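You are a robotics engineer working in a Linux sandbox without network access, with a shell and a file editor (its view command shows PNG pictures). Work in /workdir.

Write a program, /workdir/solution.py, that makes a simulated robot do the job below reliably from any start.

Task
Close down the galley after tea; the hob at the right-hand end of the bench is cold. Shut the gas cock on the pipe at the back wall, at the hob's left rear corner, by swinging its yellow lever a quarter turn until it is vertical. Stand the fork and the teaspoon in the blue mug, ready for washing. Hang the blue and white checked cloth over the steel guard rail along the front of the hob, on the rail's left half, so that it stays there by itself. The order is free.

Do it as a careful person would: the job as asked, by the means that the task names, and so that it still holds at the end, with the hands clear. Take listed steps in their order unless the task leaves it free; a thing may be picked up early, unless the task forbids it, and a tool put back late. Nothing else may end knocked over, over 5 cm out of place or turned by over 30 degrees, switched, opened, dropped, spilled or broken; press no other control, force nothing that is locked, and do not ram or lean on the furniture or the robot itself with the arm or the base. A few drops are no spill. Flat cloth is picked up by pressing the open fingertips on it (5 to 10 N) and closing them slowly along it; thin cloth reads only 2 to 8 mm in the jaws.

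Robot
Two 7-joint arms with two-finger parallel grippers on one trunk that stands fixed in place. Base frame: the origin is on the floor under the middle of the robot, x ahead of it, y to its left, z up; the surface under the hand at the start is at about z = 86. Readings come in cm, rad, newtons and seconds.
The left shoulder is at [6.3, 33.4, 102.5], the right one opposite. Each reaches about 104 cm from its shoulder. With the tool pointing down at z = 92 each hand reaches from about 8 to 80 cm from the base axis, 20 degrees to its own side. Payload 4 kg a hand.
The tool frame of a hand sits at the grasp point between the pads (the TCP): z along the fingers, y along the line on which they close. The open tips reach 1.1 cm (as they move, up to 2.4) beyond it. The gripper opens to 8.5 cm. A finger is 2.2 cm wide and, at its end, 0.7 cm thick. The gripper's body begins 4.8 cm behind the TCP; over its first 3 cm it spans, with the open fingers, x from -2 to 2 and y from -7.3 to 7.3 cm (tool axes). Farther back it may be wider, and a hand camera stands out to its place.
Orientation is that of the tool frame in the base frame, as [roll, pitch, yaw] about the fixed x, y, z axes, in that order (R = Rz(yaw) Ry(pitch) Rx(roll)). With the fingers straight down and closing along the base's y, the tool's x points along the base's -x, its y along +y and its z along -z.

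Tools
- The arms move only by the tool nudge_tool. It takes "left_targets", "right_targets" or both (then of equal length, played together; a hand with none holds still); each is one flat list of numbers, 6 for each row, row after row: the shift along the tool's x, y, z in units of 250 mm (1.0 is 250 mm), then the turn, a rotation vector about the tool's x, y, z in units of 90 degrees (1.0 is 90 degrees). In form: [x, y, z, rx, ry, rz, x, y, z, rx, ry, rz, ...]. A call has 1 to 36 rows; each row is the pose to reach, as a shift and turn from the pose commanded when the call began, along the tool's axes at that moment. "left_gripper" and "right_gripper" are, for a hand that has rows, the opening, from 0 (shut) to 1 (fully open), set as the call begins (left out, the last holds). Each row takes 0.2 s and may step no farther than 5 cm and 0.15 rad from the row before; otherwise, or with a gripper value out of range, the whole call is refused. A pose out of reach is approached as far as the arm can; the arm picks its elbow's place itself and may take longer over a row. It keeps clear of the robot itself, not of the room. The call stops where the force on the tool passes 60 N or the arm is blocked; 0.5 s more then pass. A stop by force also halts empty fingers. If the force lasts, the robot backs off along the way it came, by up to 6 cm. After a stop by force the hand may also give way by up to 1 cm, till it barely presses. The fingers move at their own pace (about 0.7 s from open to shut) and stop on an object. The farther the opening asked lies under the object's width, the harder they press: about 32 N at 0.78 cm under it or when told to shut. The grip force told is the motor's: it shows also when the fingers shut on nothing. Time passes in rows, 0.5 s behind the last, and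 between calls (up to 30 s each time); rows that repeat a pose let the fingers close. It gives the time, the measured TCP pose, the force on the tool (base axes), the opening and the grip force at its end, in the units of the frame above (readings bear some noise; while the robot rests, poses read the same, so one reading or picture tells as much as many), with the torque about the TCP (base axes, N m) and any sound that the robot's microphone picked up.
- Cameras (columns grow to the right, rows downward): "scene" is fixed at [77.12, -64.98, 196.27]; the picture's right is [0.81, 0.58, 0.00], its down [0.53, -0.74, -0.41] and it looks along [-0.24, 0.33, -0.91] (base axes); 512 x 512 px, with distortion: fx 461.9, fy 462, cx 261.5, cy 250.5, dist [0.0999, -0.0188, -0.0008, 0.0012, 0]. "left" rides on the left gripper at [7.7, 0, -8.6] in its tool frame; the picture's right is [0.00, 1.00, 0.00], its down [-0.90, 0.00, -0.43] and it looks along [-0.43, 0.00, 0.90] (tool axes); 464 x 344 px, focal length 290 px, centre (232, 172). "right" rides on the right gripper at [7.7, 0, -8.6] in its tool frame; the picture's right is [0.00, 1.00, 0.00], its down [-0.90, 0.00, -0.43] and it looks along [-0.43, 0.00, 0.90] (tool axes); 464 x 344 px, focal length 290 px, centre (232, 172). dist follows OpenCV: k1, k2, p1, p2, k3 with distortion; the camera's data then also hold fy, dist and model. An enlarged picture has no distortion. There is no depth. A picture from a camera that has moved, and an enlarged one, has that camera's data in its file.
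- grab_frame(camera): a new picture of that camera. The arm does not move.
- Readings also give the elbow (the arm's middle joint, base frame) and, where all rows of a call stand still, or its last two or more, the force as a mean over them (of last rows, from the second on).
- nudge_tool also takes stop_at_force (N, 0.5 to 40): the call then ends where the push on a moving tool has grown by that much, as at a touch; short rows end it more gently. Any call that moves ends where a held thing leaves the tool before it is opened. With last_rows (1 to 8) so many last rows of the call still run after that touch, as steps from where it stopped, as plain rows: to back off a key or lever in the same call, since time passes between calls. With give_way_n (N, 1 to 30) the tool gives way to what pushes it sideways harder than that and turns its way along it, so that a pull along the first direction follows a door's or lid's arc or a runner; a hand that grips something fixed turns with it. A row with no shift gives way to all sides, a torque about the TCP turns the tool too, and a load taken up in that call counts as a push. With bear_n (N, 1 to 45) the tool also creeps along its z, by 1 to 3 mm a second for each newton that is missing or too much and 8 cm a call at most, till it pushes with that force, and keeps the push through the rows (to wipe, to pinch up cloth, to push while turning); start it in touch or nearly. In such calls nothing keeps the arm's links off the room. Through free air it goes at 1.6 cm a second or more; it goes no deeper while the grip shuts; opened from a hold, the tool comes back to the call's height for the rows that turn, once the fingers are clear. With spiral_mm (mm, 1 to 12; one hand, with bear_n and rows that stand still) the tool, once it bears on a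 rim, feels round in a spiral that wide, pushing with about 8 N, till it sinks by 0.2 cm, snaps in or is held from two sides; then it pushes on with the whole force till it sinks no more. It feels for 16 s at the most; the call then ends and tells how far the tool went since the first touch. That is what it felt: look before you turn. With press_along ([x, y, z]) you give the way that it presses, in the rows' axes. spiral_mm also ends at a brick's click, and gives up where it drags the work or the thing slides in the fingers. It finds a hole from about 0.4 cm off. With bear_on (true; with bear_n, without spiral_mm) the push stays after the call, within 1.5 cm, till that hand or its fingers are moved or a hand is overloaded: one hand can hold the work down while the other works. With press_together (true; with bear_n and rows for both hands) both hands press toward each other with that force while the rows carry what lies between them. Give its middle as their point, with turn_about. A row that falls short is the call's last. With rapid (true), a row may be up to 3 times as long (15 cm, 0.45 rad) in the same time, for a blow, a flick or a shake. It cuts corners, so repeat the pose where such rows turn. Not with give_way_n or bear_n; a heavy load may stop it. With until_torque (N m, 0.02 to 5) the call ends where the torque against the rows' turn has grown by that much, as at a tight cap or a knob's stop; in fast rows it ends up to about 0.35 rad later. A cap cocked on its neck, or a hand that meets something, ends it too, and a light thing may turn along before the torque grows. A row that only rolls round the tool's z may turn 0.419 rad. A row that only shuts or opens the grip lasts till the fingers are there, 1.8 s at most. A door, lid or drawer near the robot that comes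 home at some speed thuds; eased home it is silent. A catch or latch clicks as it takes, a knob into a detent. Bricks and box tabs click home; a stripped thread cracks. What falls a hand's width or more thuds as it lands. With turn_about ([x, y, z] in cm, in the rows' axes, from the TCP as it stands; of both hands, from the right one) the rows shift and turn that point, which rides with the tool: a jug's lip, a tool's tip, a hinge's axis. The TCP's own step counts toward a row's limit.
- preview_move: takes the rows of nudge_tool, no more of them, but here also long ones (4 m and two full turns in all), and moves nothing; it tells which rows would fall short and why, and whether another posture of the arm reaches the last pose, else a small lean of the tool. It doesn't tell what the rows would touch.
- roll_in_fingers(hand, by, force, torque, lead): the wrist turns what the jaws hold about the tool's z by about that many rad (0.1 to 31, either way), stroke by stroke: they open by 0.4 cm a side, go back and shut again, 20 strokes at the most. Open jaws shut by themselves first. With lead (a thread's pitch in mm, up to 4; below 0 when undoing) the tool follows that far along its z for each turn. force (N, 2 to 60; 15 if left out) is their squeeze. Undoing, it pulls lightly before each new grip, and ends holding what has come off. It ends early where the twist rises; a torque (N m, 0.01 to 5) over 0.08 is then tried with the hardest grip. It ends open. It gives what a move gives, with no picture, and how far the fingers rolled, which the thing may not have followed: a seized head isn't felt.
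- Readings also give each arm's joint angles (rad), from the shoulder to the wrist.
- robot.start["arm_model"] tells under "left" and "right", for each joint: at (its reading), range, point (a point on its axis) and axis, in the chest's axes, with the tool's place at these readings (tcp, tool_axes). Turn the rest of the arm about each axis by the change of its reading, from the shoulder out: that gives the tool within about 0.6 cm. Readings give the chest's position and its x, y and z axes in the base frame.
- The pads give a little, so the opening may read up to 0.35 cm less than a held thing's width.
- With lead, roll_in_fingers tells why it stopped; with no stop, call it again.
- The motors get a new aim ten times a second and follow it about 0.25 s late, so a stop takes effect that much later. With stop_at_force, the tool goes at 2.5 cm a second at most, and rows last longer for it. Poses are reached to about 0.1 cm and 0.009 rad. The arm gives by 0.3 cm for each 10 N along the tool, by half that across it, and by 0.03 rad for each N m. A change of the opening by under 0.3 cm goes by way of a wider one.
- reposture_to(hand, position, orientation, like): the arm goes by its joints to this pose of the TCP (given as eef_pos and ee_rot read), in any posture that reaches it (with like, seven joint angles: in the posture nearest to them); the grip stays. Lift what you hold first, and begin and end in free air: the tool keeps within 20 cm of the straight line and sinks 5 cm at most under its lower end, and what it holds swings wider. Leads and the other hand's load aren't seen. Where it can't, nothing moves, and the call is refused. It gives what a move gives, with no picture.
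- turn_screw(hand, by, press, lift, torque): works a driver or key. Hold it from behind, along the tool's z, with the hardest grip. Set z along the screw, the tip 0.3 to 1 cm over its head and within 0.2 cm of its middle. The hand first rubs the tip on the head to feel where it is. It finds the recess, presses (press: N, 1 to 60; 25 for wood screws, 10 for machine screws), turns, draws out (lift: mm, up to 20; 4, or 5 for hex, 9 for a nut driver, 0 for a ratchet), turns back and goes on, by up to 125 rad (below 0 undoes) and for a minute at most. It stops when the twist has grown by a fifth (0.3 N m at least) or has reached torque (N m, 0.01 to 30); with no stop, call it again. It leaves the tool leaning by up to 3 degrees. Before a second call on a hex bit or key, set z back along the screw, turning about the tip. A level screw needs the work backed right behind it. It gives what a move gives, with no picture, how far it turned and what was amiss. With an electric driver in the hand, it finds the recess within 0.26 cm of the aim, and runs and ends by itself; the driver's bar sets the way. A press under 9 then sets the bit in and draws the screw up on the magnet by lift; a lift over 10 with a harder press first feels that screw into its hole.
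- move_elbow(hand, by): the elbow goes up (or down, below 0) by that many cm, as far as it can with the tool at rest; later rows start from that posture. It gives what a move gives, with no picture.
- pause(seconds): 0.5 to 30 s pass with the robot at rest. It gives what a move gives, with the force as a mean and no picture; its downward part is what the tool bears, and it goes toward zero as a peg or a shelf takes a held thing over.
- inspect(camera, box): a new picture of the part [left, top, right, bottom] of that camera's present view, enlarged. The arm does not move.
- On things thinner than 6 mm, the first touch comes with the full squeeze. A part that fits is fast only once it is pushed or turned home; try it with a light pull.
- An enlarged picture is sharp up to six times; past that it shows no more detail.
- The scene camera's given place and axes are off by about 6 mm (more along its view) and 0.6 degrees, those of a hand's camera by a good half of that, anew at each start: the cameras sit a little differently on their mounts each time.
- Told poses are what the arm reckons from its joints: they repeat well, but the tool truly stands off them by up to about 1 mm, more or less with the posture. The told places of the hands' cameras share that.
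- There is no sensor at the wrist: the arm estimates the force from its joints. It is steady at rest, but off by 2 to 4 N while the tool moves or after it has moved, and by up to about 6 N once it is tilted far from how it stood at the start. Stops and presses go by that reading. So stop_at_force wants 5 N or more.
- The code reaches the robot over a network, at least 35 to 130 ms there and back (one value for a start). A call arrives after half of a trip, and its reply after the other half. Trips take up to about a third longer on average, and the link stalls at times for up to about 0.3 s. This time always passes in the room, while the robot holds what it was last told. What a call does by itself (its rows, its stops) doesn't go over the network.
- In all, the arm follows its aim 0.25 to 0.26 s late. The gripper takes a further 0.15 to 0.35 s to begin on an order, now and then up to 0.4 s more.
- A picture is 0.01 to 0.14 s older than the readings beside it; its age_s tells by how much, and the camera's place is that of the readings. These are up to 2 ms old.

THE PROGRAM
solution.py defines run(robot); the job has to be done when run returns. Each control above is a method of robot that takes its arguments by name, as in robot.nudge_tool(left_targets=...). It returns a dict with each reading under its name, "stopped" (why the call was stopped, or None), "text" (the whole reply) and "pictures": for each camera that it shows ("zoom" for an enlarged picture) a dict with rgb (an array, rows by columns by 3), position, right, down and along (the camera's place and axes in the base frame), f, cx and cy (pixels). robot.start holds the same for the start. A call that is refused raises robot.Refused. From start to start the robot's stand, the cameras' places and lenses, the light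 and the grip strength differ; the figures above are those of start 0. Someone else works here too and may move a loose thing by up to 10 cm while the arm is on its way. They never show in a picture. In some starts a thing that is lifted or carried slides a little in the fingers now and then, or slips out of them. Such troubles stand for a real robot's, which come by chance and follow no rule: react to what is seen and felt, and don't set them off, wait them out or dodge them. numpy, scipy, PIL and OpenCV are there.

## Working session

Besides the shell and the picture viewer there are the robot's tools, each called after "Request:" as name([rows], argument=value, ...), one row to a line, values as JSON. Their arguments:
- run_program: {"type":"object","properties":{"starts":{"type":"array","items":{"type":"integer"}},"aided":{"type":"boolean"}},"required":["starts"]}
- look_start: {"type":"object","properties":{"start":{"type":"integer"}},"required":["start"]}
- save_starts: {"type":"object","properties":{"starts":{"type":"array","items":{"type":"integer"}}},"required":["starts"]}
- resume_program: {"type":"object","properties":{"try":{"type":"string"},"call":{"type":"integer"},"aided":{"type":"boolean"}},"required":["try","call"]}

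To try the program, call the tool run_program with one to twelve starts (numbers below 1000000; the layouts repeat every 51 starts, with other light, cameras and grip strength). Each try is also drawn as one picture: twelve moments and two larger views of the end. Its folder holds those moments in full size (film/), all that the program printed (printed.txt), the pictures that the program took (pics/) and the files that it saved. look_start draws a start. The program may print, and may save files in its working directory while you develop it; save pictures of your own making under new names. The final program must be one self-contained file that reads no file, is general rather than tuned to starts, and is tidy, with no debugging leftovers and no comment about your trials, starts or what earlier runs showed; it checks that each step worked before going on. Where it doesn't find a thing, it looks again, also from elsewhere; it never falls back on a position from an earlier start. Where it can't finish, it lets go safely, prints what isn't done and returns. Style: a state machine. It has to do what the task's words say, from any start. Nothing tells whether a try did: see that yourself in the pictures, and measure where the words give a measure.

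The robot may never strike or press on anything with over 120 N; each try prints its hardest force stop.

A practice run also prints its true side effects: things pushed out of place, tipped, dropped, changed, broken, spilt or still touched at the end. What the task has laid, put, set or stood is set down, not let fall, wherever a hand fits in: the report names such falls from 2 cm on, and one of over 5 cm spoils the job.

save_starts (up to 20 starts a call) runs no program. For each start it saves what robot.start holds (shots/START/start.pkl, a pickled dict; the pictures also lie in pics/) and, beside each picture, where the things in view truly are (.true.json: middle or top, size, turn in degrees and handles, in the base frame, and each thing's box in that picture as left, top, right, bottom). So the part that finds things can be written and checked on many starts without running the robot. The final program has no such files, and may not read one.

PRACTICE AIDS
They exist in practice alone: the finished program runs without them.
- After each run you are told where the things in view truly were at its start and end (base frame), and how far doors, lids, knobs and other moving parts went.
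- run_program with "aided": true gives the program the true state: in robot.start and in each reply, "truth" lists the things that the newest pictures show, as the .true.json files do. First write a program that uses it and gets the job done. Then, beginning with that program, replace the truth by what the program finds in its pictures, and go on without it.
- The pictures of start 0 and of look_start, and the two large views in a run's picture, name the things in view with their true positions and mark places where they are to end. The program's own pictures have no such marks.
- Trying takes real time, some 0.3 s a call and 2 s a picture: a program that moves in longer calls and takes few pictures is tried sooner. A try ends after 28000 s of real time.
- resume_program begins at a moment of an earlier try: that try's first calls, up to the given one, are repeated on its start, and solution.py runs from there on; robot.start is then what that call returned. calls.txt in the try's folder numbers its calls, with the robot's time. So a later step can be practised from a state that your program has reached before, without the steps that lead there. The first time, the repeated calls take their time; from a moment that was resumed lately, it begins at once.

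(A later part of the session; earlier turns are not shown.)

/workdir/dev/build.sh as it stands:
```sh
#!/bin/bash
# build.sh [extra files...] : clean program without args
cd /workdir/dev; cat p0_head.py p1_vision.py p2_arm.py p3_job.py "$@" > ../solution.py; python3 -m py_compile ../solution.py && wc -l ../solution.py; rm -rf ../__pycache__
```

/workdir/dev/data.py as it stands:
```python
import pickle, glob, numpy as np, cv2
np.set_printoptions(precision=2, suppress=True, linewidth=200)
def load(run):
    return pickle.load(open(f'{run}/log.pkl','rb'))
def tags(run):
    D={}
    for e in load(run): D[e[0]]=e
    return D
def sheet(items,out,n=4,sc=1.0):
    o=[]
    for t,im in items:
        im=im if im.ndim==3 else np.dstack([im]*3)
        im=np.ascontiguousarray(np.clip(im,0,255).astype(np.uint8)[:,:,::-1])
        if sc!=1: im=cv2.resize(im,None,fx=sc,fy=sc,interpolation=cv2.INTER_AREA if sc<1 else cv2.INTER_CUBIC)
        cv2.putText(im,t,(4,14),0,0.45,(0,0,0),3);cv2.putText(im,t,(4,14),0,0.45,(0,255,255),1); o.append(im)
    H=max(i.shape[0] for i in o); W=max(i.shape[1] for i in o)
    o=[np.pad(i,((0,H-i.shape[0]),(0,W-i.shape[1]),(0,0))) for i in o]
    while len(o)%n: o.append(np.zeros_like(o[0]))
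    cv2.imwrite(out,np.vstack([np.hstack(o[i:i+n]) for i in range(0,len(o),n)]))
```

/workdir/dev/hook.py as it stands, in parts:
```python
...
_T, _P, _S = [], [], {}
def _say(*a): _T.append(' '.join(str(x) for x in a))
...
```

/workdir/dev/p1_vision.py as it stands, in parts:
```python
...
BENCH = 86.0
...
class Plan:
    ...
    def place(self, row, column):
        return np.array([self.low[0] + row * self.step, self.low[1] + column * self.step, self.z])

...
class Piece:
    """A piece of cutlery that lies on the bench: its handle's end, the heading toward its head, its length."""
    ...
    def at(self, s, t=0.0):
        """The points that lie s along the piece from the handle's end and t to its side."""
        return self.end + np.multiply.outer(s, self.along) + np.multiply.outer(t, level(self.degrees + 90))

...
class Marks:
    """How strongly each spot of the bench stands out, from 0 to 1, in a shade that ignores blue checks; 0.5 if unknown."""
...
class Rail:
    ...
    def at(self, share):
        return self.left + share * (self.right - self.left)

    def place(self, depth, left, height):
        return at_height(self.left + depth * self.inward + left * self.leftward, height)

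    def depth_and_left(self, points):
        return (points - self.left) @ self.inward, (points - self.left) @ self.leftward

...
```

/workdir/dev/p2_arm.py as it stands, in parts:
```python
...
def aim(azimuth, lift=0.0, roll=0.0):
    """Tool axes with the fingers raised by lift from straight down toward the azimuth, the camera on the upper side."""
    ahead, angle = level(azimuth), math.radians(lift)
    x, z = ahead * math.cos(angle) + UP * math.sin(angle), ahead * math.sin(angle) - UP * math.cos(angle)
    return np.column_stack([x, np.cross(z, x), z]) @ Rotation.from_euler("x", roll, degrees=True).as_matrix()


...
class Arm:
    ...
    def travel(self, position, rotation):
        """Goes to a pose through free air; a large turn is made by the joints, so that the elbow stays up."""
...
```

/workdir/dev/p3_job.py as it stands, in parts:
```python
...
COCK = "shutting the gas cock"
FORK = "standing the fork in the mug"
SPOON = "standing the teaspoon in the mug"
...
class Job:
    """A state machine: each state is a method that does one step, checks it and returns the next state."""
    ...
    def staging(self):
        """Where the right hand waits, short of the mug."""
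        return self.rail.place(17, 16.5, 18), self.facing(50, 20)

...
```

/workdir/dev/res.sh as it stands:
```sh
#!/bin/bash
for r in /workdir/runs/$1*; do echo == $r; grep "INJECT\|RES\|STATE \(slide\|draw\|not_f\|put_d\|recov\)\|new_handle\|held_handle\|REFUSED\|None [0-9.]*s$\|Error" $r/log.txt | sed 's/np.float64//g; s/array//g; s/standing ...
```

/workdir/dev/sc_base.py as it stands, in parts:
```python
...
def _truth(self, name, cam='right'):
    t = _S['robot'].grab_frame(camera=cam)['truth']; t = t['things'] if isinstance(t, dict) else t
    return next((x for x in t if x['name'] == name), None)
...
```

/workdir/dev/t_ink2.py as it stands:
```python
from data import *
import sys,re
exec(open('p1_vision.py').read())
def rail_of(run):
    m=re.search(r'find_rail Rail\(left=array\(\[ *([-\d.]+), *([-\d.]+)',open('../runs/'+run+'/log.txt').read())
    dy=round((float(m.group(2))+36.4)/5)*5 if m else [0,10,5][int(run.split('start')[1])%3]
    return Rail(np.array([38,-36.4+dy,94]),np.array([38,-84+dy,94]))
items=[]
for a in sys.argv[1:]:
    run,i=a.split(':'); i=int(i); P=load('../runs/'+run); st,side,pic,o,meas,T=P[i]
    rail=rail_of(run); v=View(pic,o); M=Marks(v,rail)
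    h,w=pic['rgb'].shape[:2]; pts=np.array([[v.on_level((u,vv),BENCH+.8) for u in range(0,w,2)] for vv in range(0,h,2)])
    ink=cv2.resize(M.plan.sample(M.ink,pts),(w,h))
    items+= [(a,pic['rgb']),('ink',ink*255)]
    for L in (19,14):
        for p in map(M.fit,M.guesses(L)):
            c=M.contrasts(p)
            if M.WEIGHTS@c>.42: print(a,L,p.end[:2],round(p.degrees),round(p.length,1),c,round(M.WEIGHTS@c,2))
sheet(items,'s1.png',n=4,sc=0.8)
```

Request:
run_program(starts=[0,1,2], aided=true)

```text
start 0: the program ran to its end; ended at 117 s after 54 calls; force stops 0; side effects: none; picture: runs/035_start0/film.png
truly, at the start (base frame, cm): gas cock middle [94.4, -44.7, 105.0], turned to 90.0 degrees (shut 0.0, open 90.0); fork middle [63.0, -20.0, 87.1], turned -90.0 degrees; mug blue top [84.0, -24.0, 86.4], turned -90.0 degrees; teaspoon middle [31.0, -45.0, 86.7], turned -90.0 degrees; dish cloth middle [40.0, -17.9, 86.2], its own corners [[28.4, -5.9, 86.3], [28.2, -29.6, 86.1], [51.9, -29.3, 86.1], [51.9, -7.0, 86.1]], 97% lying open; cereal bowl middle [62.0, 3.5, 89.4], turned -90.0 degrees; kitchen scale tare button middle [54.4, 21.5, 87.9], slid to -0.0 (shut 0.0, open 0.2)
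truly, at the end (base frame, cm): gas cock middle [94.4, -44.7, 105.0], turned to 90.0 degrees (shut 0.0, open 90.0); fork middle [63.0, -20.0, 87.1], turned -90.0 degrees; mug blue top [84.0, -24.0, 86.4], turned -90.0 degrees; teaspoon middle [31.2, -45.0, 86.7], turned -90.0 degrees; dish cloth middle [37.3, -49.0, 90.9], its own corners [[31.8, -52.9, 86.8], [37.5, -49.3, 94.4], [42.0, -52.4, 90.7], [31.2, -42.5, 86.1]], 25% lying open; cereal bowl middle [62.0, 3.5, 89.4], turned -90.0 degrees; funnel middle [81.5, 7.0, 92.2], turned -90.0 degrees; kitchen scale middle [63.0, 27.0, 86.9], turned -90.0 degrees; spray bottle trigger middle [91.7, -0.6, 108.5], turned to -0.0 degrees (shut 0.0, open 20.0); milk pan middle [52.5, -73.2, 95.7], turned -180.0 degrees; flask cup middle [94.0, 7.0, 109.2], turned -90.0 degrees; vacuum flask middle [94.0, 7.0, 98.6], turned -90.0 degrees; spray bottle middle [93.0, -4.0, 99.5], turned -70.0 degrees; measuring jug middle [43.0, 38.5, 93.2], turned -90.0 degrees
truly, parts that move: gas cock turns from 0 (shut) to 90 (open) degrees: 90 at the start, 90 to 90 on the way, 90 at the end; kitchen scale tare button slides from 0 (shut) to 2 (open) mm: -0 at the start, -0 to -0 on the way, -0 at the end; dial turns from 0 (shut) to 355 (open) degrees: 0 at the start, 0 to 0 on the way, 0 at the end; spray bottle trigger turns from 0 (shut) to 20 (open) degrees: -0 at the start, -0 to -0 on the way, -0 at the end
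Trouble while hanging the cloth over the rail: injected
Done: shutting the gas cock
Done: standing the fork in the mug
Done: standing the teaspoon in the mug
Done: hanging the cloth over the rail

start 1: the program ran to its end; ended at 191 s after 91 calls; force stops 0; side effects: none; picture: runs/035_start1/film.png
truly, at the start (base frame, cm): gas cock middle [94.4, -34.8, 105.0], turned to 90.0 degrees (shut 0.0, open 90.0); fork middle [63.0, -10.0, 87.1], turned -90.0 degrees; mug blue top [84.0, -14.0, 86.4], turned -90.0 degrees; teaspoon middle [31.0, -35.0, 86.7], turned -90.0 degrees; dish cloth middle [40.0, -7.9, 86.2], its own corners [[28.4, 4.1, 86.3], [28.2, -19.6, 86.1], [51.9, -19.3, 86.1], [51.9, 3.0, 86.1]], 97% lying open; cereal bowl middle [62.0, 13.5, 89.4], turned -90.0 degrees; kitchen scale tare button middle [54.4, 31.5, 87.9], slid to -0.0 (shut 0.0, open 0.2)
truly, at the end (base frame, cm): gas cock middle [94.4, -34.8, 105.0], turned to 90.0 degrees (shut 0.0, open 90.0); fork middle [63.0, -10.0, 87.1], turned -90.0 degrees; teaspoon middle [30.0, -34.2, 86.7], turned -82.0 degrees; dish cloth middle [39.0, -37.9, 91.1], its own corners [[41.7, -36.9, 92.4], [40.4, -42.9, 93.5], [37.0, -42.7, 86.3], [35.8, -42.1, 88.4]], 19% lying open; cereal bowl middle [62.0, 13.5, 89.4], turned -90.0 degrees; milk pan middle [52.5, -63.2, 95.7], turned 180.0 degrees; funnel middle [81.5, 17.0, 92.2], turned -90.0 degrees; kitchen scale middle [63.0, 37.0, 86.9], turned -90.0 degrees; spray bottle trigger middle [91.7, 9.4, 108.5], turned to -0.0 degrees (shut 0.0, open 20.0)
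truly, parts that move: gas cock turns from 0 (shut) to 90 (open) degrees: 90 at the start, 90 to 90 on the way, 90 at the end; kitchen scale tare button slides from 0 (shut) to 2 (open) mm: -0 at the start, -0 to -0 on the way, -0 at the end; dial turns from 0 (shut) to 355 (open) degrees: 0 at the start, 0 to 0 on the way, 0 at the end; spray bottle trigger turns from 0 (shut) to 20 (open) degrees: -0 at the start, -0 to -0 on the way, -0 at the end; water pump switch turns from 0 (shut) to 40 (open) degrees: 40 at the start, 40 to 40 on the way, 40 at the end; hob front left knob turns from 0 (shut) to 160 (open) degrees: 0 at the start, 0 to 0 on the way, 0 at the end
Trouble while hanging the cloth over the rail: injected
Done: shutting the gas cock
Done: standing the fork in the mug
Done: standing the teaspoon in the mug
Done: hanging the cloth over the rail

start 2: the program ran to its end; ended at 126 s after 55 calls; force stops 0; side effects: none; picture: runs/035_start2/film.png
truly, at the start (base frame, cm): gas cock middle [94.4, -39.8, 105.0], turned to 90.0 degrees (shut 0.0, open 90.0); fork middle [63.0, -15.0, 87.1], turned -90.0 degrees; mug blue top [84.0, -19.0, 86.4], turned -90.0 degrees; teaspoon middle [31.0, -40.0, 86.7], turned -90.0 degrees; dish cloth middle [40.0, -12.9, 86.2], its own corners [[28.4, -0.9, 86.3], [28.2, -24.6, 86.1], [51.9, -24.3, 86.1], [51.9, -2.0, 86.1]], 97% lying open; cereal bowl middle [62.0, 8.5, 89.4], turned -90.0 degrees; kitchen scale tare button middle [54.4, 26.5, 87.9], slid to -0.0 (shut 0.0, open 0.2)
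truly, at the end (base frame, cm): gas cock middle [94.4, -39.8, 105.0], turned to 90.0 degrees (shut 0.0, open 90.0); fork middle [63.0, -15.0, 87.1], turned -90.0 degrees; mug blue top [84.0, -19.0, 86.4], turned -90.0 degrees; teaspoon middle [30.9, -40.0, 86.7], turned -90.0 degrees; dish cloth middle [41.2, -42.4, 91.2], its own corners [[39.1, -36.5, 91.8], [34.5, -42.8, 89.7], [45.9, -43.3, 86.9], [47.0, -39.9, 89.3]], 21% lying open; cereal bowl middle [62.0, 8.5, 89.4], turned -90.0 degrees; funnel middle [81.5, 12.0, 92.2], turned -90.0 degrees; kitchen scale middle [63.0, 32.0, 86.9], turned -90.0 degrees; spray bottle trigger middle [91.7, 4.4, 108.5], turned to -0.0 degrees (shut 0.0, open 20.0); milk pan middle [52.5, -68.2, 95.7], turned 180.0 degrees; flask cup middle [94.0, 12.0, 109.2], turned -90.0 degrees; lid middle [94.0, 21.5, 107.0], turned -90.0 degrees; vacuum flask middle [94.0, 12.0, 98.6], turned -90.0 degrees; spray bottle middle [93.0, 1.0, 99.5], turned -70.0 degrees; measuring jug middle [43.0, 43.5, 93.2], turned -90.0 degrees
truly, parts that move: gas cock turns from 0 (shut) to 90 (open) degrees: 90 at the start, 90 to 90 on the way, 90 at the end; kitchen scale tare button slides from 0 (shut) to 2 (open) mm: -0 at the start, -0 to -0 on the way, -0 at the end; dial turns from 0 (shut) to 355 (open) degrees: 0 at the start, 0 to 0 on the way, 0 at the end; spray bottle trigger turns from 0 (shut) to 20 (open) degrees: -0 at the start, -0 to -0 on the way, -0 at the end; water pump switch turns from 0 (shut) to 40 (open) degrees: 40 at the start, 40 to 40 on the way, 40 at the end
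Trouble while hanging the cloth over the rail: injected
Done: shutting the gas cock
Done: standing the fork in the mug
Done: standing the teaspoon in the mug
Done: hanging the cloth over the rail
```

```bash
cd /workdir/dev; ./res.sh 035; for r in 0 1 2; do grep -E "STATE|hanging_length|cloth_over|find_checks" ../runs/035_start$r/log.txt | sed 's/STATE //; s/ t [0-9.]* call.*//; s/array//g; s/  */ /g; s/ [0-9.]*s$//; s/\(\.[0-9][0-9]\)[0-9]*/\1/g' | grep -v "find_checks" | tr '\n' ';'; echo; done; python3 - <<'E'
from data import *
items=[]
for r in (0,1,2):
    P=load(f'../runs/035_start{r}'); 
    idx=[i for i,p in enumerate(P) if p[0] in('pinch_cloth',)][-1], [i for i,p in enumerate(P) if p[0] in('carry_cloth',)][-1], len(P)-1
    items+=[(f'{r}:{i} {P[i][0]}',P[i][2]['rgb']) for i in (idx[0]-1,)+idx]
sheet(items,'s1.png',n=4,sc=.8)
E
```

```text
== /workdir/runs/035_start0

INJ DROP carry_cloth at [ 45.88 -16.56 96.83];recover; REFUSED reposture_to it found no way there; nothing moved;
== /workdir/runs/035_start1

INJ DROP carry_cloth at [ 37.1 -11.66 112. ];recover; REFUSED reposture_to it found no way there; nothing moved; cloth_over_rail None; cloth_over_rail None; REFUSED reposture_to it found no way there; nothing moved; hanging_length None;
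== /workdir/runs/035_start2

INJ DROP carry_cloth at [ 32.35 -35.04 112. ];recover; REFUSED reposture_to it found no way there; nothing moved;
choose;find_cloth;pinch_cloth;carry_cloth;recover;choose;find_cloth;pinch_cloth;carry_cloth; hanging_length 17.0;drape_cloth;check_cloth; cloth_over_rail 0.26;choose;finish;
choose;find_cloth;pinch_cloth;carry_cloth;recover;choose;find_cloth;pinch_cloth;carry_cloth; hanging_length 12.0;drape_cloth;check_cloth; cloth_over_rail None; cloth_over_rail None;choose;find_cloth;pinch_cloth;carry_cloth; hanging_length None; hanging_length 15.59;drape_cloth;check_cloth; cloth_over_rail 0.24;choose;finish;
choose;find_cloth;pinch_cloth;carry_cloth;recover;choose;find_cloth;pinch_cloth;carry_cloth; hanging_length 8.40;drape_cloth;check_cloth; cloth_over_rail 0.21;choose;finish;
```

View /workdir/dev/s1.png

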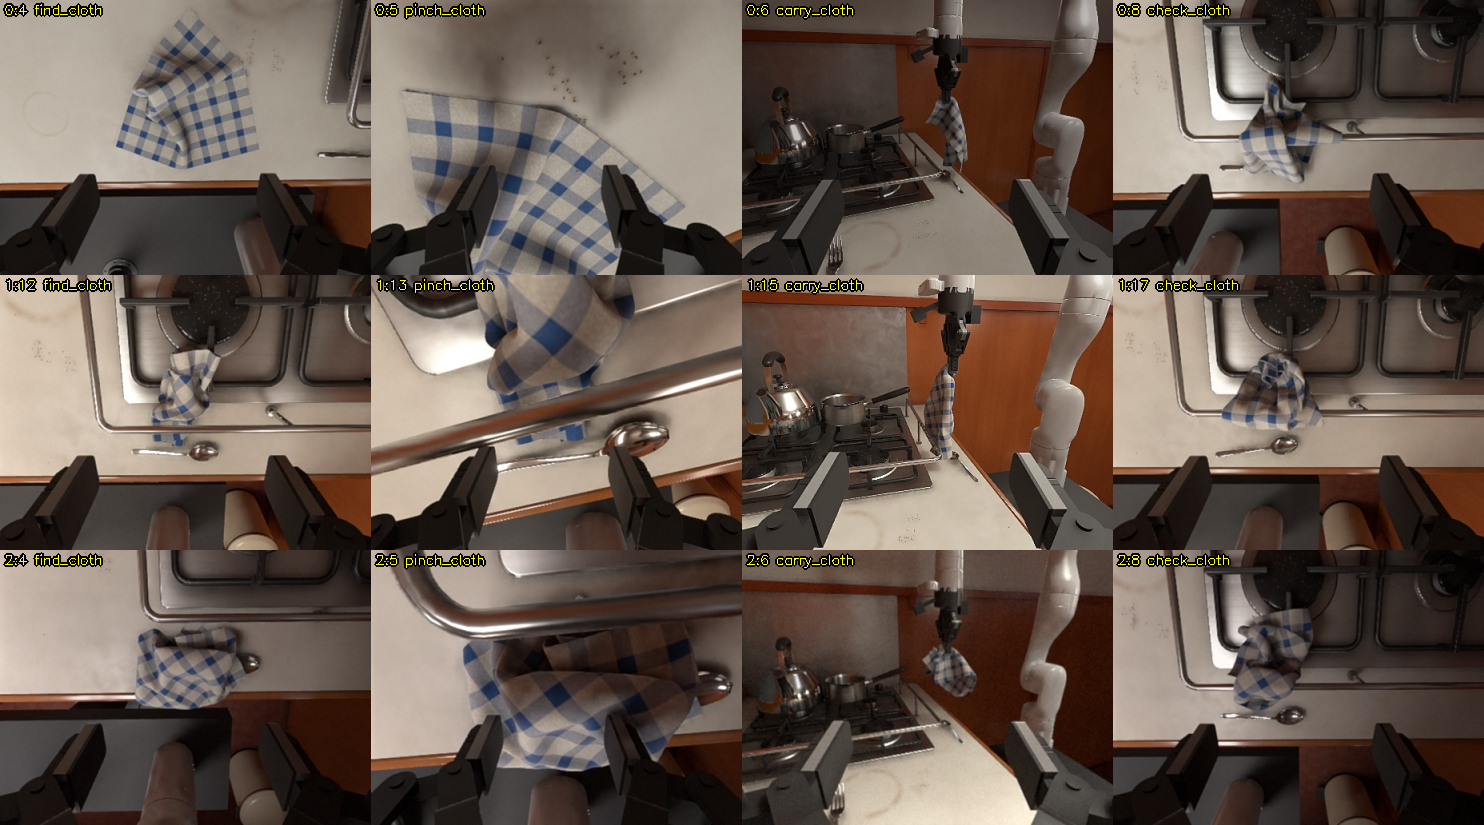

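```bash
cd /workdir/dev; cat sc2.py sc2a.py sc1.py
```

```text
# drop the held thing once at a chosen moment, without telling the job
_send0 = Arm._send
def _send1(self, rows, grip=None, **o):
    job = _S['job']
    if self.side == 'right' and self.holding and _S['drops'] and _S['drops'][0][0] == job.chore:
        chore, test = _S['drops'][0]
        for k, (p, r) in enumerate(rows):
            if test(job, p):
                _S['drops'].pop(0)
                if k: _send0(self, rows[:k], grip, **o)
                _say('INJECT DROP at', self.position); self.holding = False
                _send0(self, [(self.position, self.rotation)] * 2, 0.3); _send0(self, [(self.position, self.rotation)] * 3, 0.0)
                self.holding = True; rows = rows[k:]; break
    return _send0(self, rows, grip, **o)
Arm._send = _send1
_S['drops'] = []
def _dl(job, p): return job.rail.depth_and_left(p)
def _FIRST(self):
    self.left.travel(np.array([45, 28, BENCH + 32]), aim(0, 20))
    self.done = {COCK, FORK, CLOTH}
    _S['drops'] = [(SPOON, lambda j, p: p[2] > BENCH + 9), (SPOON, lambda j, p: _dl(j, p)[0] > -3), (SPOON, lambda j, p: _dl(j, p)[0] > 4), (SPOON, lambda j, p: _dl(j, p)[0] > 12)]
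    self.right.travel(*self.staging()); self.last_seen[SPOON] = self.rail.place(-7, -8, 0)
    return self.choose
def _FIRST(self):
    R = self.right; rng = np.random.default_rng(self.seed)
    self.done = {COCK, FORK, CLOTH}
    self.left.travel(np.array([45, 28, BENCH + 32]), aim(0, 20))
    R.travel(*(self.rail.place(-7, -5, 30), self.facing(0, 13)))
    for x, off in (((36.5, 0), (35, -2.5), (34.5, 2.5), (37.3, 0)) if self.dy else ((35, 2.5), (36, -3), (35.2, 0), (36.8, 0))):
        R.travel(self.rail.place(-7, -5, 30), self.facing(0, 13))
        t = _truth(self, 'teaspoon')
        if t is None: _say('GONE'); break
        c = np.array(t['centre']); y = c[1] - 0.5 + off
        R.move(np.array([min(c[0], 31) - 2.8, y, 92]), aim(0), grip=0.0 if off else 0.45)
        R.move(at_height(R.position, 2.55), step=0.5, touch=12)
        R.move(np.array([x - 1.55, y, R.position[2]]), step=0.5, touch=15)
        R.shift(np.array([-1.5, 0, 0])); R.shift(20 * UP); R.travel(self.rail.place(-7, -5, 30), self.facing(0, 13))
        t = _truth(self, 'teaspoon'); _say('SETUP', t and (t['centre'], t['yaw'], t['tilt']))
        self.tries[SPOON] = 0; self.last_seen[SPOON] = np.array(t['centre'])
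        s = _until(self, self.choose, 'aim_piece', 'finish')
        _say('RESULT', s.__name__, 'tries', self.tries[SPOON], 'open', R.opening)
        if s.__name__ != 'aim_piece': break
        try:
            R.move(self.rail.place(-7, 10, 10), aim(90), step=3); home = np.array([31, -45 + self.dy + 3.6 - rng.uniform(0, 7), 0])
            R.move(at_height(home, 5), step=3); R.move(at_height(home, 2.5), step=.6)
        except Slipped: _say('slipped at put back')
        R.release(0.4)
        with suppress(Hindered): R.shift(UP)
        R.shift(20 * UP)
    return None
```

```bash
cd /workdir/dev; cat > sc2b.py <<'E'
def _dl(job, p): return job.rail.depth_and_left(p)
_hv = Job.hover_over_piece
def _hv1(self):
    r = _hv(self); t = _truth(self, 'fork' if self.chore == FORK else 'teaspoon')
    _say('RES', 'true', t and (t['centre'], t['yaw'], t['tilt'])); return r
_hv1.__name__ = 'hover_over_piece'; Job.hover_over_piece = _hv1
def _FIRST(self):
    rng = np.random.default_rng(self.seed); u = rng.uniform
    self.left.travel(np.array([45, 28, BENCH + 32]), aim(0, 20))
    self.done = {COCK}
    a, b, c, d, e = u(4, 12), u(13.5, 17.5), u(-14, 3), u(8, 13), u(-5, 10)
    _S['drops'] = [(FORK, lambda j, p: p[2] > BENCH + a), (FORK, lambda j, p: p[2] > BENCH + b),
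                   (SPOON, lambda j, p: p[2] > BENCH + 6 and _dl(j, p)[1] > c), (SPOON, lambda j, p: p[2] > BENCH + d), (SPOON, lambda j, p: p[2] > BENCH + 8 and _dl(j, p)[0] > e)]
    self.right.travel(*self.staging()); self.last_seen[SPOON] = self.rail.place(-7, -8, 0)
    return self.choose
E
./build.sh hook.py sc_base.py sc2.py sc2b.py
```

```text
1480 ../solution.py
```

Request:
run_program(starts=[6,10,14,19], aided=true)

```text
start 6: the program ran to its end; ended at 361 s after 197 calls; force stops 0; side effects: none; picture: runs/036_start6/film.png
truly, at the start (base frame, cm): gas cock middle [94.4, -44.8, 105.0], turned to 90.0 degrees (shut 0.0, open 90.0); fork middle [63.0, -20.0, 87.1], turned -90.0 degrees; mug blue top [84.0, -24.0, 86.4], turned -90.0 degrees; teaspoon middle [31.0, -45.0, 86.7], turned -90.0 degrees; dish cloth middle [40.0, -17.9, 86.2], its own corners [[28.4, -5.9, 86.3], [28.2, -29.6, 86.1], [51.9, -29.3, 86.1], [51.9, -7.0, 86.1]], 97% lying open; cereal bowl middle [62.0, 3.5, 89.4], turned -90.0 degrees; kitchen scale tare button middle [54.4, 21.5, 87.9], slid to -0.0 (shut 0.0, open 0.2)
truly, at the end (base frame, cm): gas cock middle [94.4, -44.8, 105.0], turned to 90.0 degrees (shut 0.0, open 90.0); fork middle [86.8, -22.2, 93.7], turned -149.0 degrees; mug blue top [84.1, -24.0, 86.4], turned -90.0 degrees; teaspoon middle [27.6, -25.6, 86.9], turned -129.0 degrees; dish cloth middle [37.7, -47.5, 90.8], its own corners [[33.7, -45.2, 86.1], [30.3, -52.2, 86.1], [40.7, -55.0, 88.4], [42.8, -51.7, 89.4]], 29% lying open; cereal bowl middle [62.0, 3.5, 89.4], turned -90.0 degrees; funnel middle [81.5, 7.0, 92.2], turned -90.0 degrees; kitchen scale middle [63.0, 27.0, 86.9], turned -90.0 degrees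; spray bottle trigger middle [91.7, -0.6, 108.5], turned to -0.0 degrees (shut 0.0, open 20.0); milk pan middle [52.5, -73.2, 95.7], turned 180.0 degrees; flask cup middle [94.0, 7.0, 109.2], turned -90.0 degrees; lid middle [94.0, 16.5, 107.0], turned -90.0 degrees; vacuum flask middle [94.0, 7.0, 98.6], turned -90.0 degrees; spray bottle middle [93.0, -4.0, 99.5], turned -70.0 degrees; measuring jug middle [43.0, 38.5, 93.2], turned -90.0 degrees
truly, parts that move: gas cock turns from 0 (shut) to 90 (open) degrees: 90 at the start, 90 to 90 on the way, 90 at the end; kitchen scale tare button slides from 0 (shut) to 2 (open) mm: -0 at the start, -0 to -0 on the way, -0 at the end; dial turns from 0 (shut) to 355 (open) degrees: 0 at the start, 0 to 0 on the way, 0 at the end; spray bottle trigger turns from 0 (shut) to 20 (open) degrees: -0 at the start, -0 to -0 on the way, -0 at the end; water pump switch turns from 0 (shut) to 40 (open) degrees: 40 at the start, 40 to 40 on the way, 40 at the end; galley light switch turns from 0 (shut) to 40 (open) degrees: 0 at the start, 0 to 0 on the way, 0 at the end
Trouble while standing the fork in the mug: the thing slipped out of the fingers
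Trouble while standing the fork in the mug: the thing slipped out of the fingers
Trouble while standing the teaspoon in the mug: the thing slipped out of the fingers
Trouble while standing the teaspoon in the mug: the thing slipped out of the fingers
Done: shutting the gas cock
Done: standing the fork in the mug
Not done: standing the teaspoon in the mug
Done: hanging the cloth over the rail

start 10: the program ran to its end; ended at 412 s after 229 calls; force stops 0; side effects: none; picture: runs/036_start10/film.png
truly, at the start (base frame, cm): gas cock middle [94.4, -34.8, 105.0], turned to 90.0 degrees (shut 0.0, open 90.0); fork middle [63.0, -10.0, 87.1], turned -90.0 degrees; mug blue top [84.0, -14.0, 86.4], turned -90.0 degrees; teaspoon middle [31.0, -35.0, 86.7], turned -90.0 degrees; dish cloth middle [40.0, -7.9, 86.2], its own corners [[28.4, 4.1, 86.3], [28.2, -19.6, 86.1], [51.9, -19.3, 86.1], [51.9, 3.0, 86.1]], 97% lying open; cereal bowl middle [62.0, 13.5, 89.4], turned -90.0 degrees; kitchen scale tare button middle [54.4, 31.5, 87.9], slid to -0.0 (shut 0.0, open 0.2)
truly, at the end (base frame, cm): gas cock middle [94.4, -34.8, 105.0], turned to 90.0 degrees (shut 0.0, open 90.0); fork middle [87.4, -12.5, 93.7], turned -158.0 degrees; teaspoon middle [85.5, -13.0, 91.7], turned -143.0 degrees; dish cloth middle [37.6, -37.8, 90.9], its own corners [[34.9, -34.9, 86.2], [33.3, -41.8, 86.3], [35.4, -42.0, 89.1], [38.3, -35.2, 86.6]], 23% lying open; cereal bowl middle [62.0, 13.5, 89.4], turned -90.0 degrees; funnel middle [81.5, 17.0, 92.2], turned -90.0 degrees; kitchen scale middle [63.0, 37.0, 86.9], turned -90.0 degrees; spray bottle trigger middle [91.7, 9.4, 108.5], turned to -0.0 degrees (shut 0.0, open 20.0); milk pan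 middle [52.5, -63.2, 95.7], turned 180.0 degrees; flask cup middle [94.0, 17.0, 109.2], turned -90.0 degrees; lid middle [94.0, 26.5, 107.0], turned -90.0 degrees; vacuum flask middle [94.0, 17.0, 98.6], turned -90.0 degrees; spray bottle middle [93.0, 6.0, 99.5], turned -70.0 degrees; measuring jug middle [43.0, 48.5, 93.2], turned -90.0 degrees
truly, parts that move: gas cock turns from 0 (shut) to 90 (open) degrees: 90 at the start, 90 to 90 on the way, 90 at the end; kitchen scale tare button slides from 0 (shut) to 2 (open) mm: -0 at the start, -0 to -0 on the way, -0 at the end; dial turns from 0 (shut) to 355 (open) degrees: 0 at the start, 0 to 0 on the way, 0 at the end; spray bottle trigger turns from 0 (shut) to 20 (open) degrees: -0 at the start, -0 to -0 on the way, -0 at the end; water pump switch turns from 0 (shut) to 40 (open) degrees: 40 at the start, 40 to 40 on the way, 40 at the end; galley light switch turns from 0 (shut) to 40 (open) degrees: 0 at the start, 0 to 0 on the way, 0 at the end; hob front left knob turns from 0 (shut) to 160 (open) degrees: 0 at the start, 0 to 0 on the way, 0 at the end
Trouble while standing the fork in the mug: the thing slipped out of the fingers
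Trouble while standing the fork in the mug: the thing slipped out of the fingers
Trouble while standing the teaspoon in the mug: the thing slipped out of the fingers
Trouble while standing the teaspoon in the mug: the thing slipped out of the fingers
Trouble while standing the teaspoon in the mug: the thing slipped out of the fingers
Done: shutting the gas cock
Done: standing the fork in the mug
Done: standing the teaspoon in the mug
Done: hanging the cloth over the rail

start 14: the program ran to its end; ended at 494 s after 287 calls; force stops 0; side effects: none; picture: runs/036_start14/film.png
truly, at the start (base frame, cm): gas cock middle [94.4, -39.8, 105.0], turned to 90.0 degrees (shut 0.0, open 90.0); fork middle [63.0, -15.0, 87.1], turned -90.0 degrees; mug blue top [84.0, -19.0, 86.4], turned -90.0 degrees; teaspoon middle [31.0, -40.0, 86.7], turned -90.0 degrees; dish cloth middle [40.0, -12.9, 86.2], its own corners [[28.4, -0.9, 86.3], [28.2, -24.6, 86.1], [51.9, -24.3, 86.1], [51.9, -2.0, 86.1]], 97% lying open; cereal bowl middle [62.0, 8.5, 89.4], turned -90.0 degrees
truly, at the end (base frame, cm): gas cock middle [94.4, -39.8, 105.0], turned to 90.0 degrees (shut 0.0, open 90.0); fork middle [87.0, -17.1, 93.6], turned -148.0 degrees; mug blue top [84.3, -18.9, 86.4], turned -90.0 degrees; teaspoon middle [85.4, -18.5, 91.9], turned -147.0 degrees; dish cloth middle [37.8, -42.6, 90.5], its own corners [[38.0, -35.1, 86.4], [33.9, -46.2, 86.2], [37.0, -40.0, 86.1], [36.0, -41.5, 87.9]], 22% lying open; cereal bowl middle [62.0, 8.5, 89.4], turned -90.0 degrees; funnel middle [81.5, 12.0, 92.2], turned -90.0 degrees; kitchen scale middle [63.0, 32.0, 86.9], turned -90.0 degrees; spray bottle trigger middle [91.7, 4.4, 108.5], turned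 to -0.0 degrees (shut 0.0, open 20.0); milk pan middle [52.5, -68.2, 95.7], turned 180.0 degrees; flask cup middle [94.0, 12.0, 109.2], turned -90.0 degrees; lid middle [94.0, 21.5, 107.0], turned -90.0 degrees; vacuum flask middle [94.0, 12.0, 98.6], turned -90.0 degrees; spray bottle middle [93.0, 1.0, 99.5], turned -70.0 degrees; measuring jug middle [43.0, 43.5, 93.2], turned -90.0 degrees
truly, parts that move: gas cock turns from 0 (shut) to 90 (open) degrees: 90 at the start, 90 to 90 on the way, 90 at the end; kitchen scale tare button slides from 0 (shut) to 2 (open) mm: -0 at the start, -0 to -0 on the way, -0 at the end; dial turns from 0 (shut) to 355 (open) degrees: 0 at the start, 0 to 0 on the way, 0 at the end; spray bottle trigger turns from 0 (shut) to 20 (open) degrees: -0 at the start, -0 to -0 on the way, -0 at the end; water pump switch turns from 0 (shut) to 40 (open) degrees: 40 at the start, 40 to 40 on the way, 40 at the end; galley light switch turns from 0 (shut) to 40 (open) degrees: 0 at the start, 0 to 0 on the way, 0 at the end
Trouble while standing the fork in the mug: the thing slipped out of the fingers
Trouble while standing the fork in the mug: the thing slipped out of the fingers
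Trouble while standing the fork in the mug: the thing slipped out of the fingers
Trouble while standing the fork in the mug: the thing slipped out of the fingers
Trouble while standing the teaspoon in the mug: the thing slipped out of the fingers
Trouble while standing the teaspoon in the mug: the thing slipped out of the fingers
Trouble while standing the teaspoon in the mug: the thing slipped out of the fingers
Trouble while standing the teaspoon in the mug: the thing slipped out of the fingers
Done: shutting the gas cock
Done: standing the fork in the mug
Done: standing the teaspoon in the mug
Done: hanging the cloth over the rail

start 19: the program ran to its end; ended at 436 s after 241 calls; force stops 0; side effects: none; picture: runs/036_start19/film.png
truly, at the start (base frame, cm): gas cock middle [94.4, -34.8, 105.0], turned to 90.0 degrees (shut 0.0, open 90.0); fork middle [63.0, -10.0, 87.1], turned -90.0 degrees; mug blue top [84.0, -14.0, 86.4], turned -90.0 degrees; teaspoon middle [31.0, -35.0, 86.7], turned -90.0 degrees; dish cloth middle [40.0, -7.9, 86.2], its own corners [[28.4, 4.1, 86.3], [28.2, -19.6, 86.1], [51.9, -19.3, 86.1], [51.9, 3.0, 86.1]], 97% lying open; cereal bowl middle [62.0, 13.5, 89.4], turned -90.0 degrees
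truly, at the end (base frame, cm): gas cock middle [94.4, -34.8, 105.0], turned to 90.0 degrees (shut 0.0, open 90.0); fork middle [86.9, -12.1, 93.7], turned -148.0 degrees; mug blue top [84.2, -13.9, 86.4], turned -90.0 degrees; teaspoon middle [84.9, -12.7, 91.8], turned -138.0 degrees; dish cloth middle [37.8, -37.4, 90.6], its own corners [[34.7, -35.5, 86.1], [30.9, -42.9, 86.1], [39.0, -44.7, 88.0], [36.9, -33.4, 87.3]], 26% lying open; cereal bowl middle [62.0, 13.5, 89.4], turned -90.0 degrees; kitchen scale tare button middle [54.4, 31.5, 87.9], slid to -0.0 (shut 0.0, open 0.2); funnel middle [81.5, 17.0, 92.2], turned -90.0 degrees; kitchen scale middle [63.0, 37.0, 86.9], turned -90.0 degrees; spray bottle trigger middle [91.7, 9.4, 108.5], turned to -0.0 degrees (shut 0.0, open 20.0); milk pan middle [52.5, -63.2, 95.7], turned 180.0 degrees; flask cup middle [94.0, 17.0, 109.2], turned -90.0 degrees; lid middle [94.0, 26.5, 107.0], turned -90.0 degrees; vacuum flask middle [94.0, 17.0, 98.6], turned -90.0 degrees; spray bottle middle [93.0, 6.0, 99.5], turned -70.0 degrees; measuring jug middle [43.0, 48.5, 93.2], turned -90.0 degrees
truly, parts that move: gas cock turns from 0 (shut) to 90 (open) degrees: 90 at the start, 90 to 90 on the way, 90 at the end; kitchen scale tare button slides from 0 (shut) to 2 (open) mm: -0 at the start, -0 to -0 on the way, -0 at the end; dial turns from 0 (shut) to 355 (open) degrees: 0 at the start, 0 to 0 on the way, 0 at the end; spray bottle trigger turns from 0 (shut) to 20 (open) degrees: -0 at the start, -0 to -0 on the way, -0 at the end; water pump switch turns from 0 (shut) to 40 (open) degrees: 40 at the start, 40 to 40 on the way, 40 at the end; galley light switch turns from 0 (shut) to 40 (open) degrees: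 0 at the start, 0 to 0 on the way, 0 at the end
Trouble while standing the fork in the mug: the thing slipped out of the fingers
Trouble while standing the fork in the mug: the thing slipped out of the fingers
Trouble while standing the teaspoon in the mug: the thing slipped out of the fingers
Trouble while standing the teaspoon in the mug: the thing slipped out of the fingers
Trouble while standing the teaspoon in the mug: the thing slipped out of the fingers
Done: shutting the gas cock
Done: standing the fork in the mug
Done: standing the teaspoon in the mug
Done: hanging the cloth over the rail
```

```bash
cd /workdir/dev; ./res.sh 036_start6 | tail -3; awk '/INJECT/{n++} n>=4' ../runs/036_start6/log.txt | grep -E "STATE|pic|find_cut|retrace" | sed 's/np.float64//g; s/array//g; s/  */ /g' | tr '\n' ';' | cut -c1-2500
```

```text
INJ DROP at [ 60.16 -17.06 101. ];recover;RES true ([59.9, -18.1, 87.1], -107.0, 0); held_handle (-4.0, 5.40); held_handle (-6.0, 5.40); new_handle 0.27;RES true ([31.0, -45.0, 86.7], -90.0, 0);
INJ DROP at [ 31.14 -41.02 92.64];recover;RES true ([31.1, -41.2, 86.7], -99.0, 13);
INJ DROP at [ 31.24 -25.39 95.33];recover;not_found;not_found; REFUSED reposture_to it found no way there; nothing moved;
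STATE recover t 224.7 call 127 ;STATE choose t 227.1 call 129 ;STATE find_piece t 227.1 call 129 standing the teaspoon in the mug; pic 30 right; find_cutlery [] 1.2s; pic 31 right; find_cutlery [] 1.1s; pic 32 right; find_cutlery [] 1.4s; pic 33 right; find_cutlery [] 1.3s; pic 34 right; find_cutlery [] 1.2s; pic 35 right; find_cutlery [] 1.4s; pic 36 right; find_cutlery [] 1.1s; pic 37 right; find_cutlery [] 1.4s;STATE not_found t 259.4 call 147 ;STATE choose t 259.4 call 147 ;STATE find_piece t 259.4 call 147 standing the teaspoon in the mug; pic 38 right; find_cutlery [] 1.2s; pic 39 right; find_cutlery [] 1.2s; pic 40 right; find_cutlery [] 1.3s; pic 41 right; find_cutlery [] 1.1s; pic 42 right; find_cutlery [] 1.1s; pic 43 right; find_cutlery [] 1.3s; pic 44 right; find_cutlery [] 1.2s; pic 45 right; find_cutlery [] 1.3s;STATE not_found t 300.1 call 165 ;STATE choose t 300.1 call 165 ;STATE find_cloth t 300.1 call 165 ; pic 46 right; pic 47 right;STATE pinch_cloth t 308.4 call 171 ; pic 48 right;STATE carry_cloth t 325.8 call 180 ; pic 49 left;STATE drape_cloth t 335.8 call 186 ;STATE check_cloth t 355.8 call 191 ; pic 50 right; pic 51 right;STATE choose t 360.0 call 196 ;STATE finish t 360.0 call 196 ;
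```

```bash
cd /workdir/dev; python3 t_ink2.py 036_start6:30 036_start6:31 036_start6:32 036_start6:38 036_start6:39 036_start6:46 | cut -c1-130
```

```text
036_start6:30 19 [ 26.6  -41.93] 92 18.6 [0.15 0.53 0.61 0.69 0.26 0.67 0.1  0.9 ] 0.5
036_start6:30 14 [ 26.8  -41.28] 96 14.0 [0.25 0.47 0.5  0.62 0.47 0.81 0.03 0.24] 0.42
036_start6:30 14 [ 26.61 -36.94] 94 13.6 [ 0.15  0.58  0.72  0.66  0.28  0.79 -0.02  0.83] 0.51
036_start6:31 14 [ 26.36 -43.3 ] 264 11.8 [0.91 0.67 0.72 0.65 0.5  0.35 0.7  0.15] 0.59
036_start6:32 19 [ 27.41 -46.39] 95 18.8 [0.19 0.49 0.38 0.24 0.52 0.73 0.29 0.74] 0.44
036_start6:32 14 [ 27.46 -41.22] 98 13.7 [0.26 0.44 0.39 0.25 0.51 0.89 0.3  0.79] 0.46
036_start6:32 14 [ 31.12 -20.03] 240 12.6 [0.05 0.57 0.51 0.53 0.49 0.42 0.42 0.45] 0.43
036_start6:38 19 [ 26.52 -39.49] 92 19.1 [0.1  0.57 0.61 0.52 0.38 0.85 0.06 0.83] 0.5
036_start6:38 14 [ 26.5  -34.57] 93 14.2 [0.04 0.6  0.68 0.43 0.39 0.91 0.03 0.8 ] 0.49
036_start6:39 19 [ 26.83 -58.83] 93 18.6 [0.12 0.39 0.51 0.5  0.42 0.47 0.09 0.84] 0.44
036_start6:39 14 [ 26.83 -54.66] 95 14.4 [0.17 0.43 0.56 0.5  0.44 0.62 0.06 0.79] 0.46
036_start6:46 19 [ 27.42 -24.36] 96 18.6 [ 0.29  0.51  0.44  0.67  0.59  0.72 -0.02  0.54] 0.48
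036_start6:46 19 [ 27.33 -22.94] 95 19.8 [ 0.22  0.51  0.63  0.71  0.54  0.69 -0.05  0.41] 0.47
036_start6:46 19 [27.11  4.13] 265 18.4 [0.2  0.59 0.68 0.71 0.52 0.07 0.8  0.02] 0.45
036_start6:46 19 [27.2   8.85] 266 18.8 [0.14 0.48 0.57 0.6  0.66 0.42 0.75 0.12] 0.45
036_start6:46 14 [ 32.32 -20.84] 230 13.3 [0.9  0.84 0.84 0.4  0.1  0.43 0.44 0.  ] 0.5
036_start6:46 14 [ 27.22 -18.59] 100 12.8 [ 0.23  0.5   0.68  0.66  0.54  0.87 -0.18  0.76] 0.53
036_start6:46 14 [27.14  3.32] 263 13.5 [0.26 0.57 0.57 0.75 0.66 0.36 0.88 0.12] 0.51
036_start6:46 14 [ 27.04 -16.67] 96 13.6 [ 0.14  0.6   0.72  0.71  0.52  0.78 -0.16  0.42] 0.49
```

View /workdir/dev/s1.png

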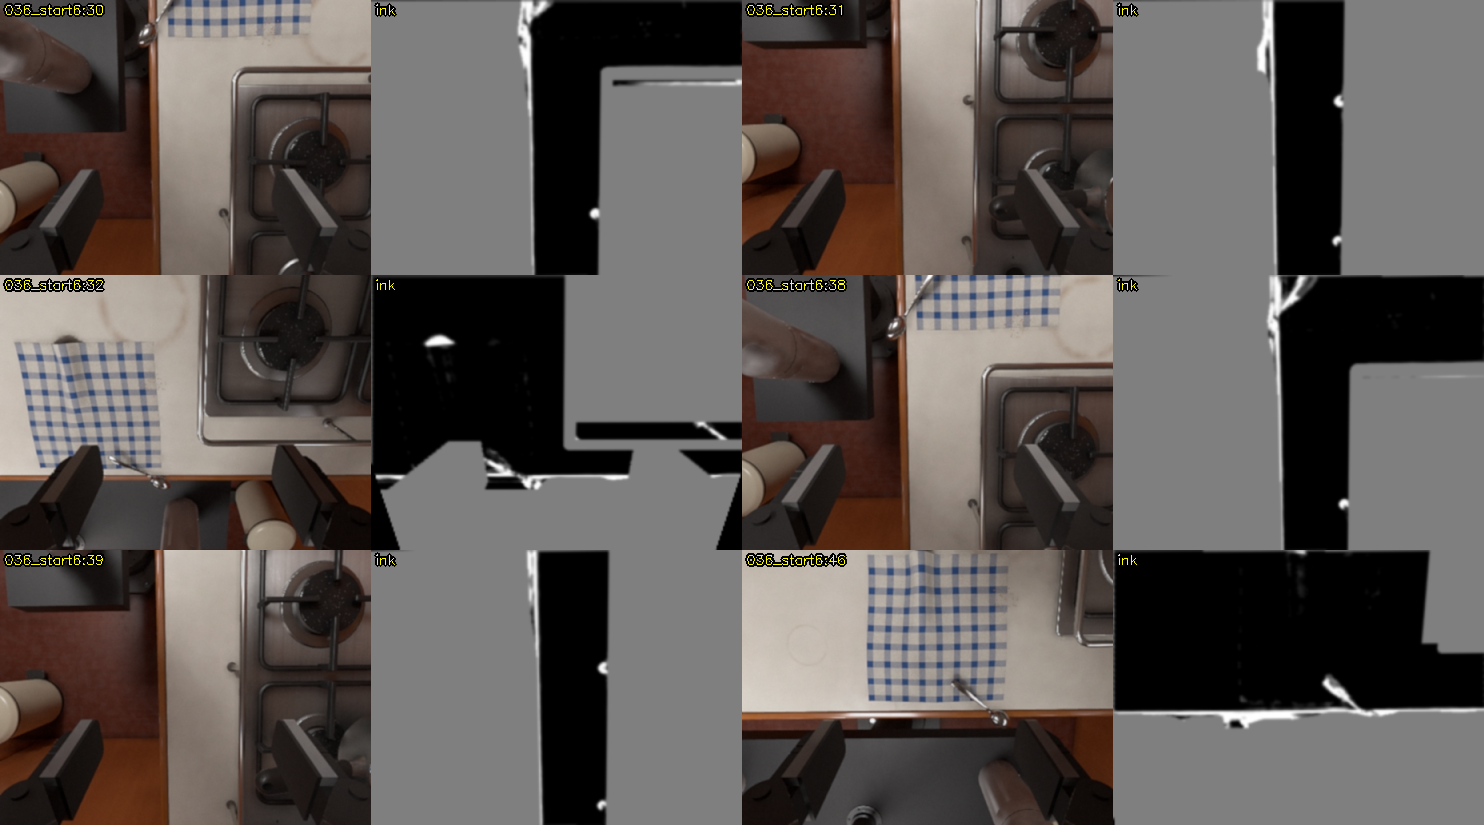

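```bash
cd /workdir/dev; cat > t_over.py <<'E'
from data import *
exec(open('p1_vision.py').read())
R=pickle.load(open('/tmp/all.pkl','rb')); W=Marks.WEIGHTS
n=0
for run,i,st,dy,ts,out in R:
    for end,deg,L,c,seen in out:
        p=Piece(end,deg,L)
        if c[:3].min()>.45 and end[0]-38>-9 and p.at(11.5)[0]-38<-10.5:
            print(run,i,st,(end[:2]-[0,dy]).round(),round(deg),round(L,1),c.round(1),[(t[0][:4],int(t[1][0]),int(t[1][1]-dy)) for t in ts if t[0]=='teaspoon'])
E
python3 t_over.py | cut -c1-160 | head -30
```

```text
(no output)
```

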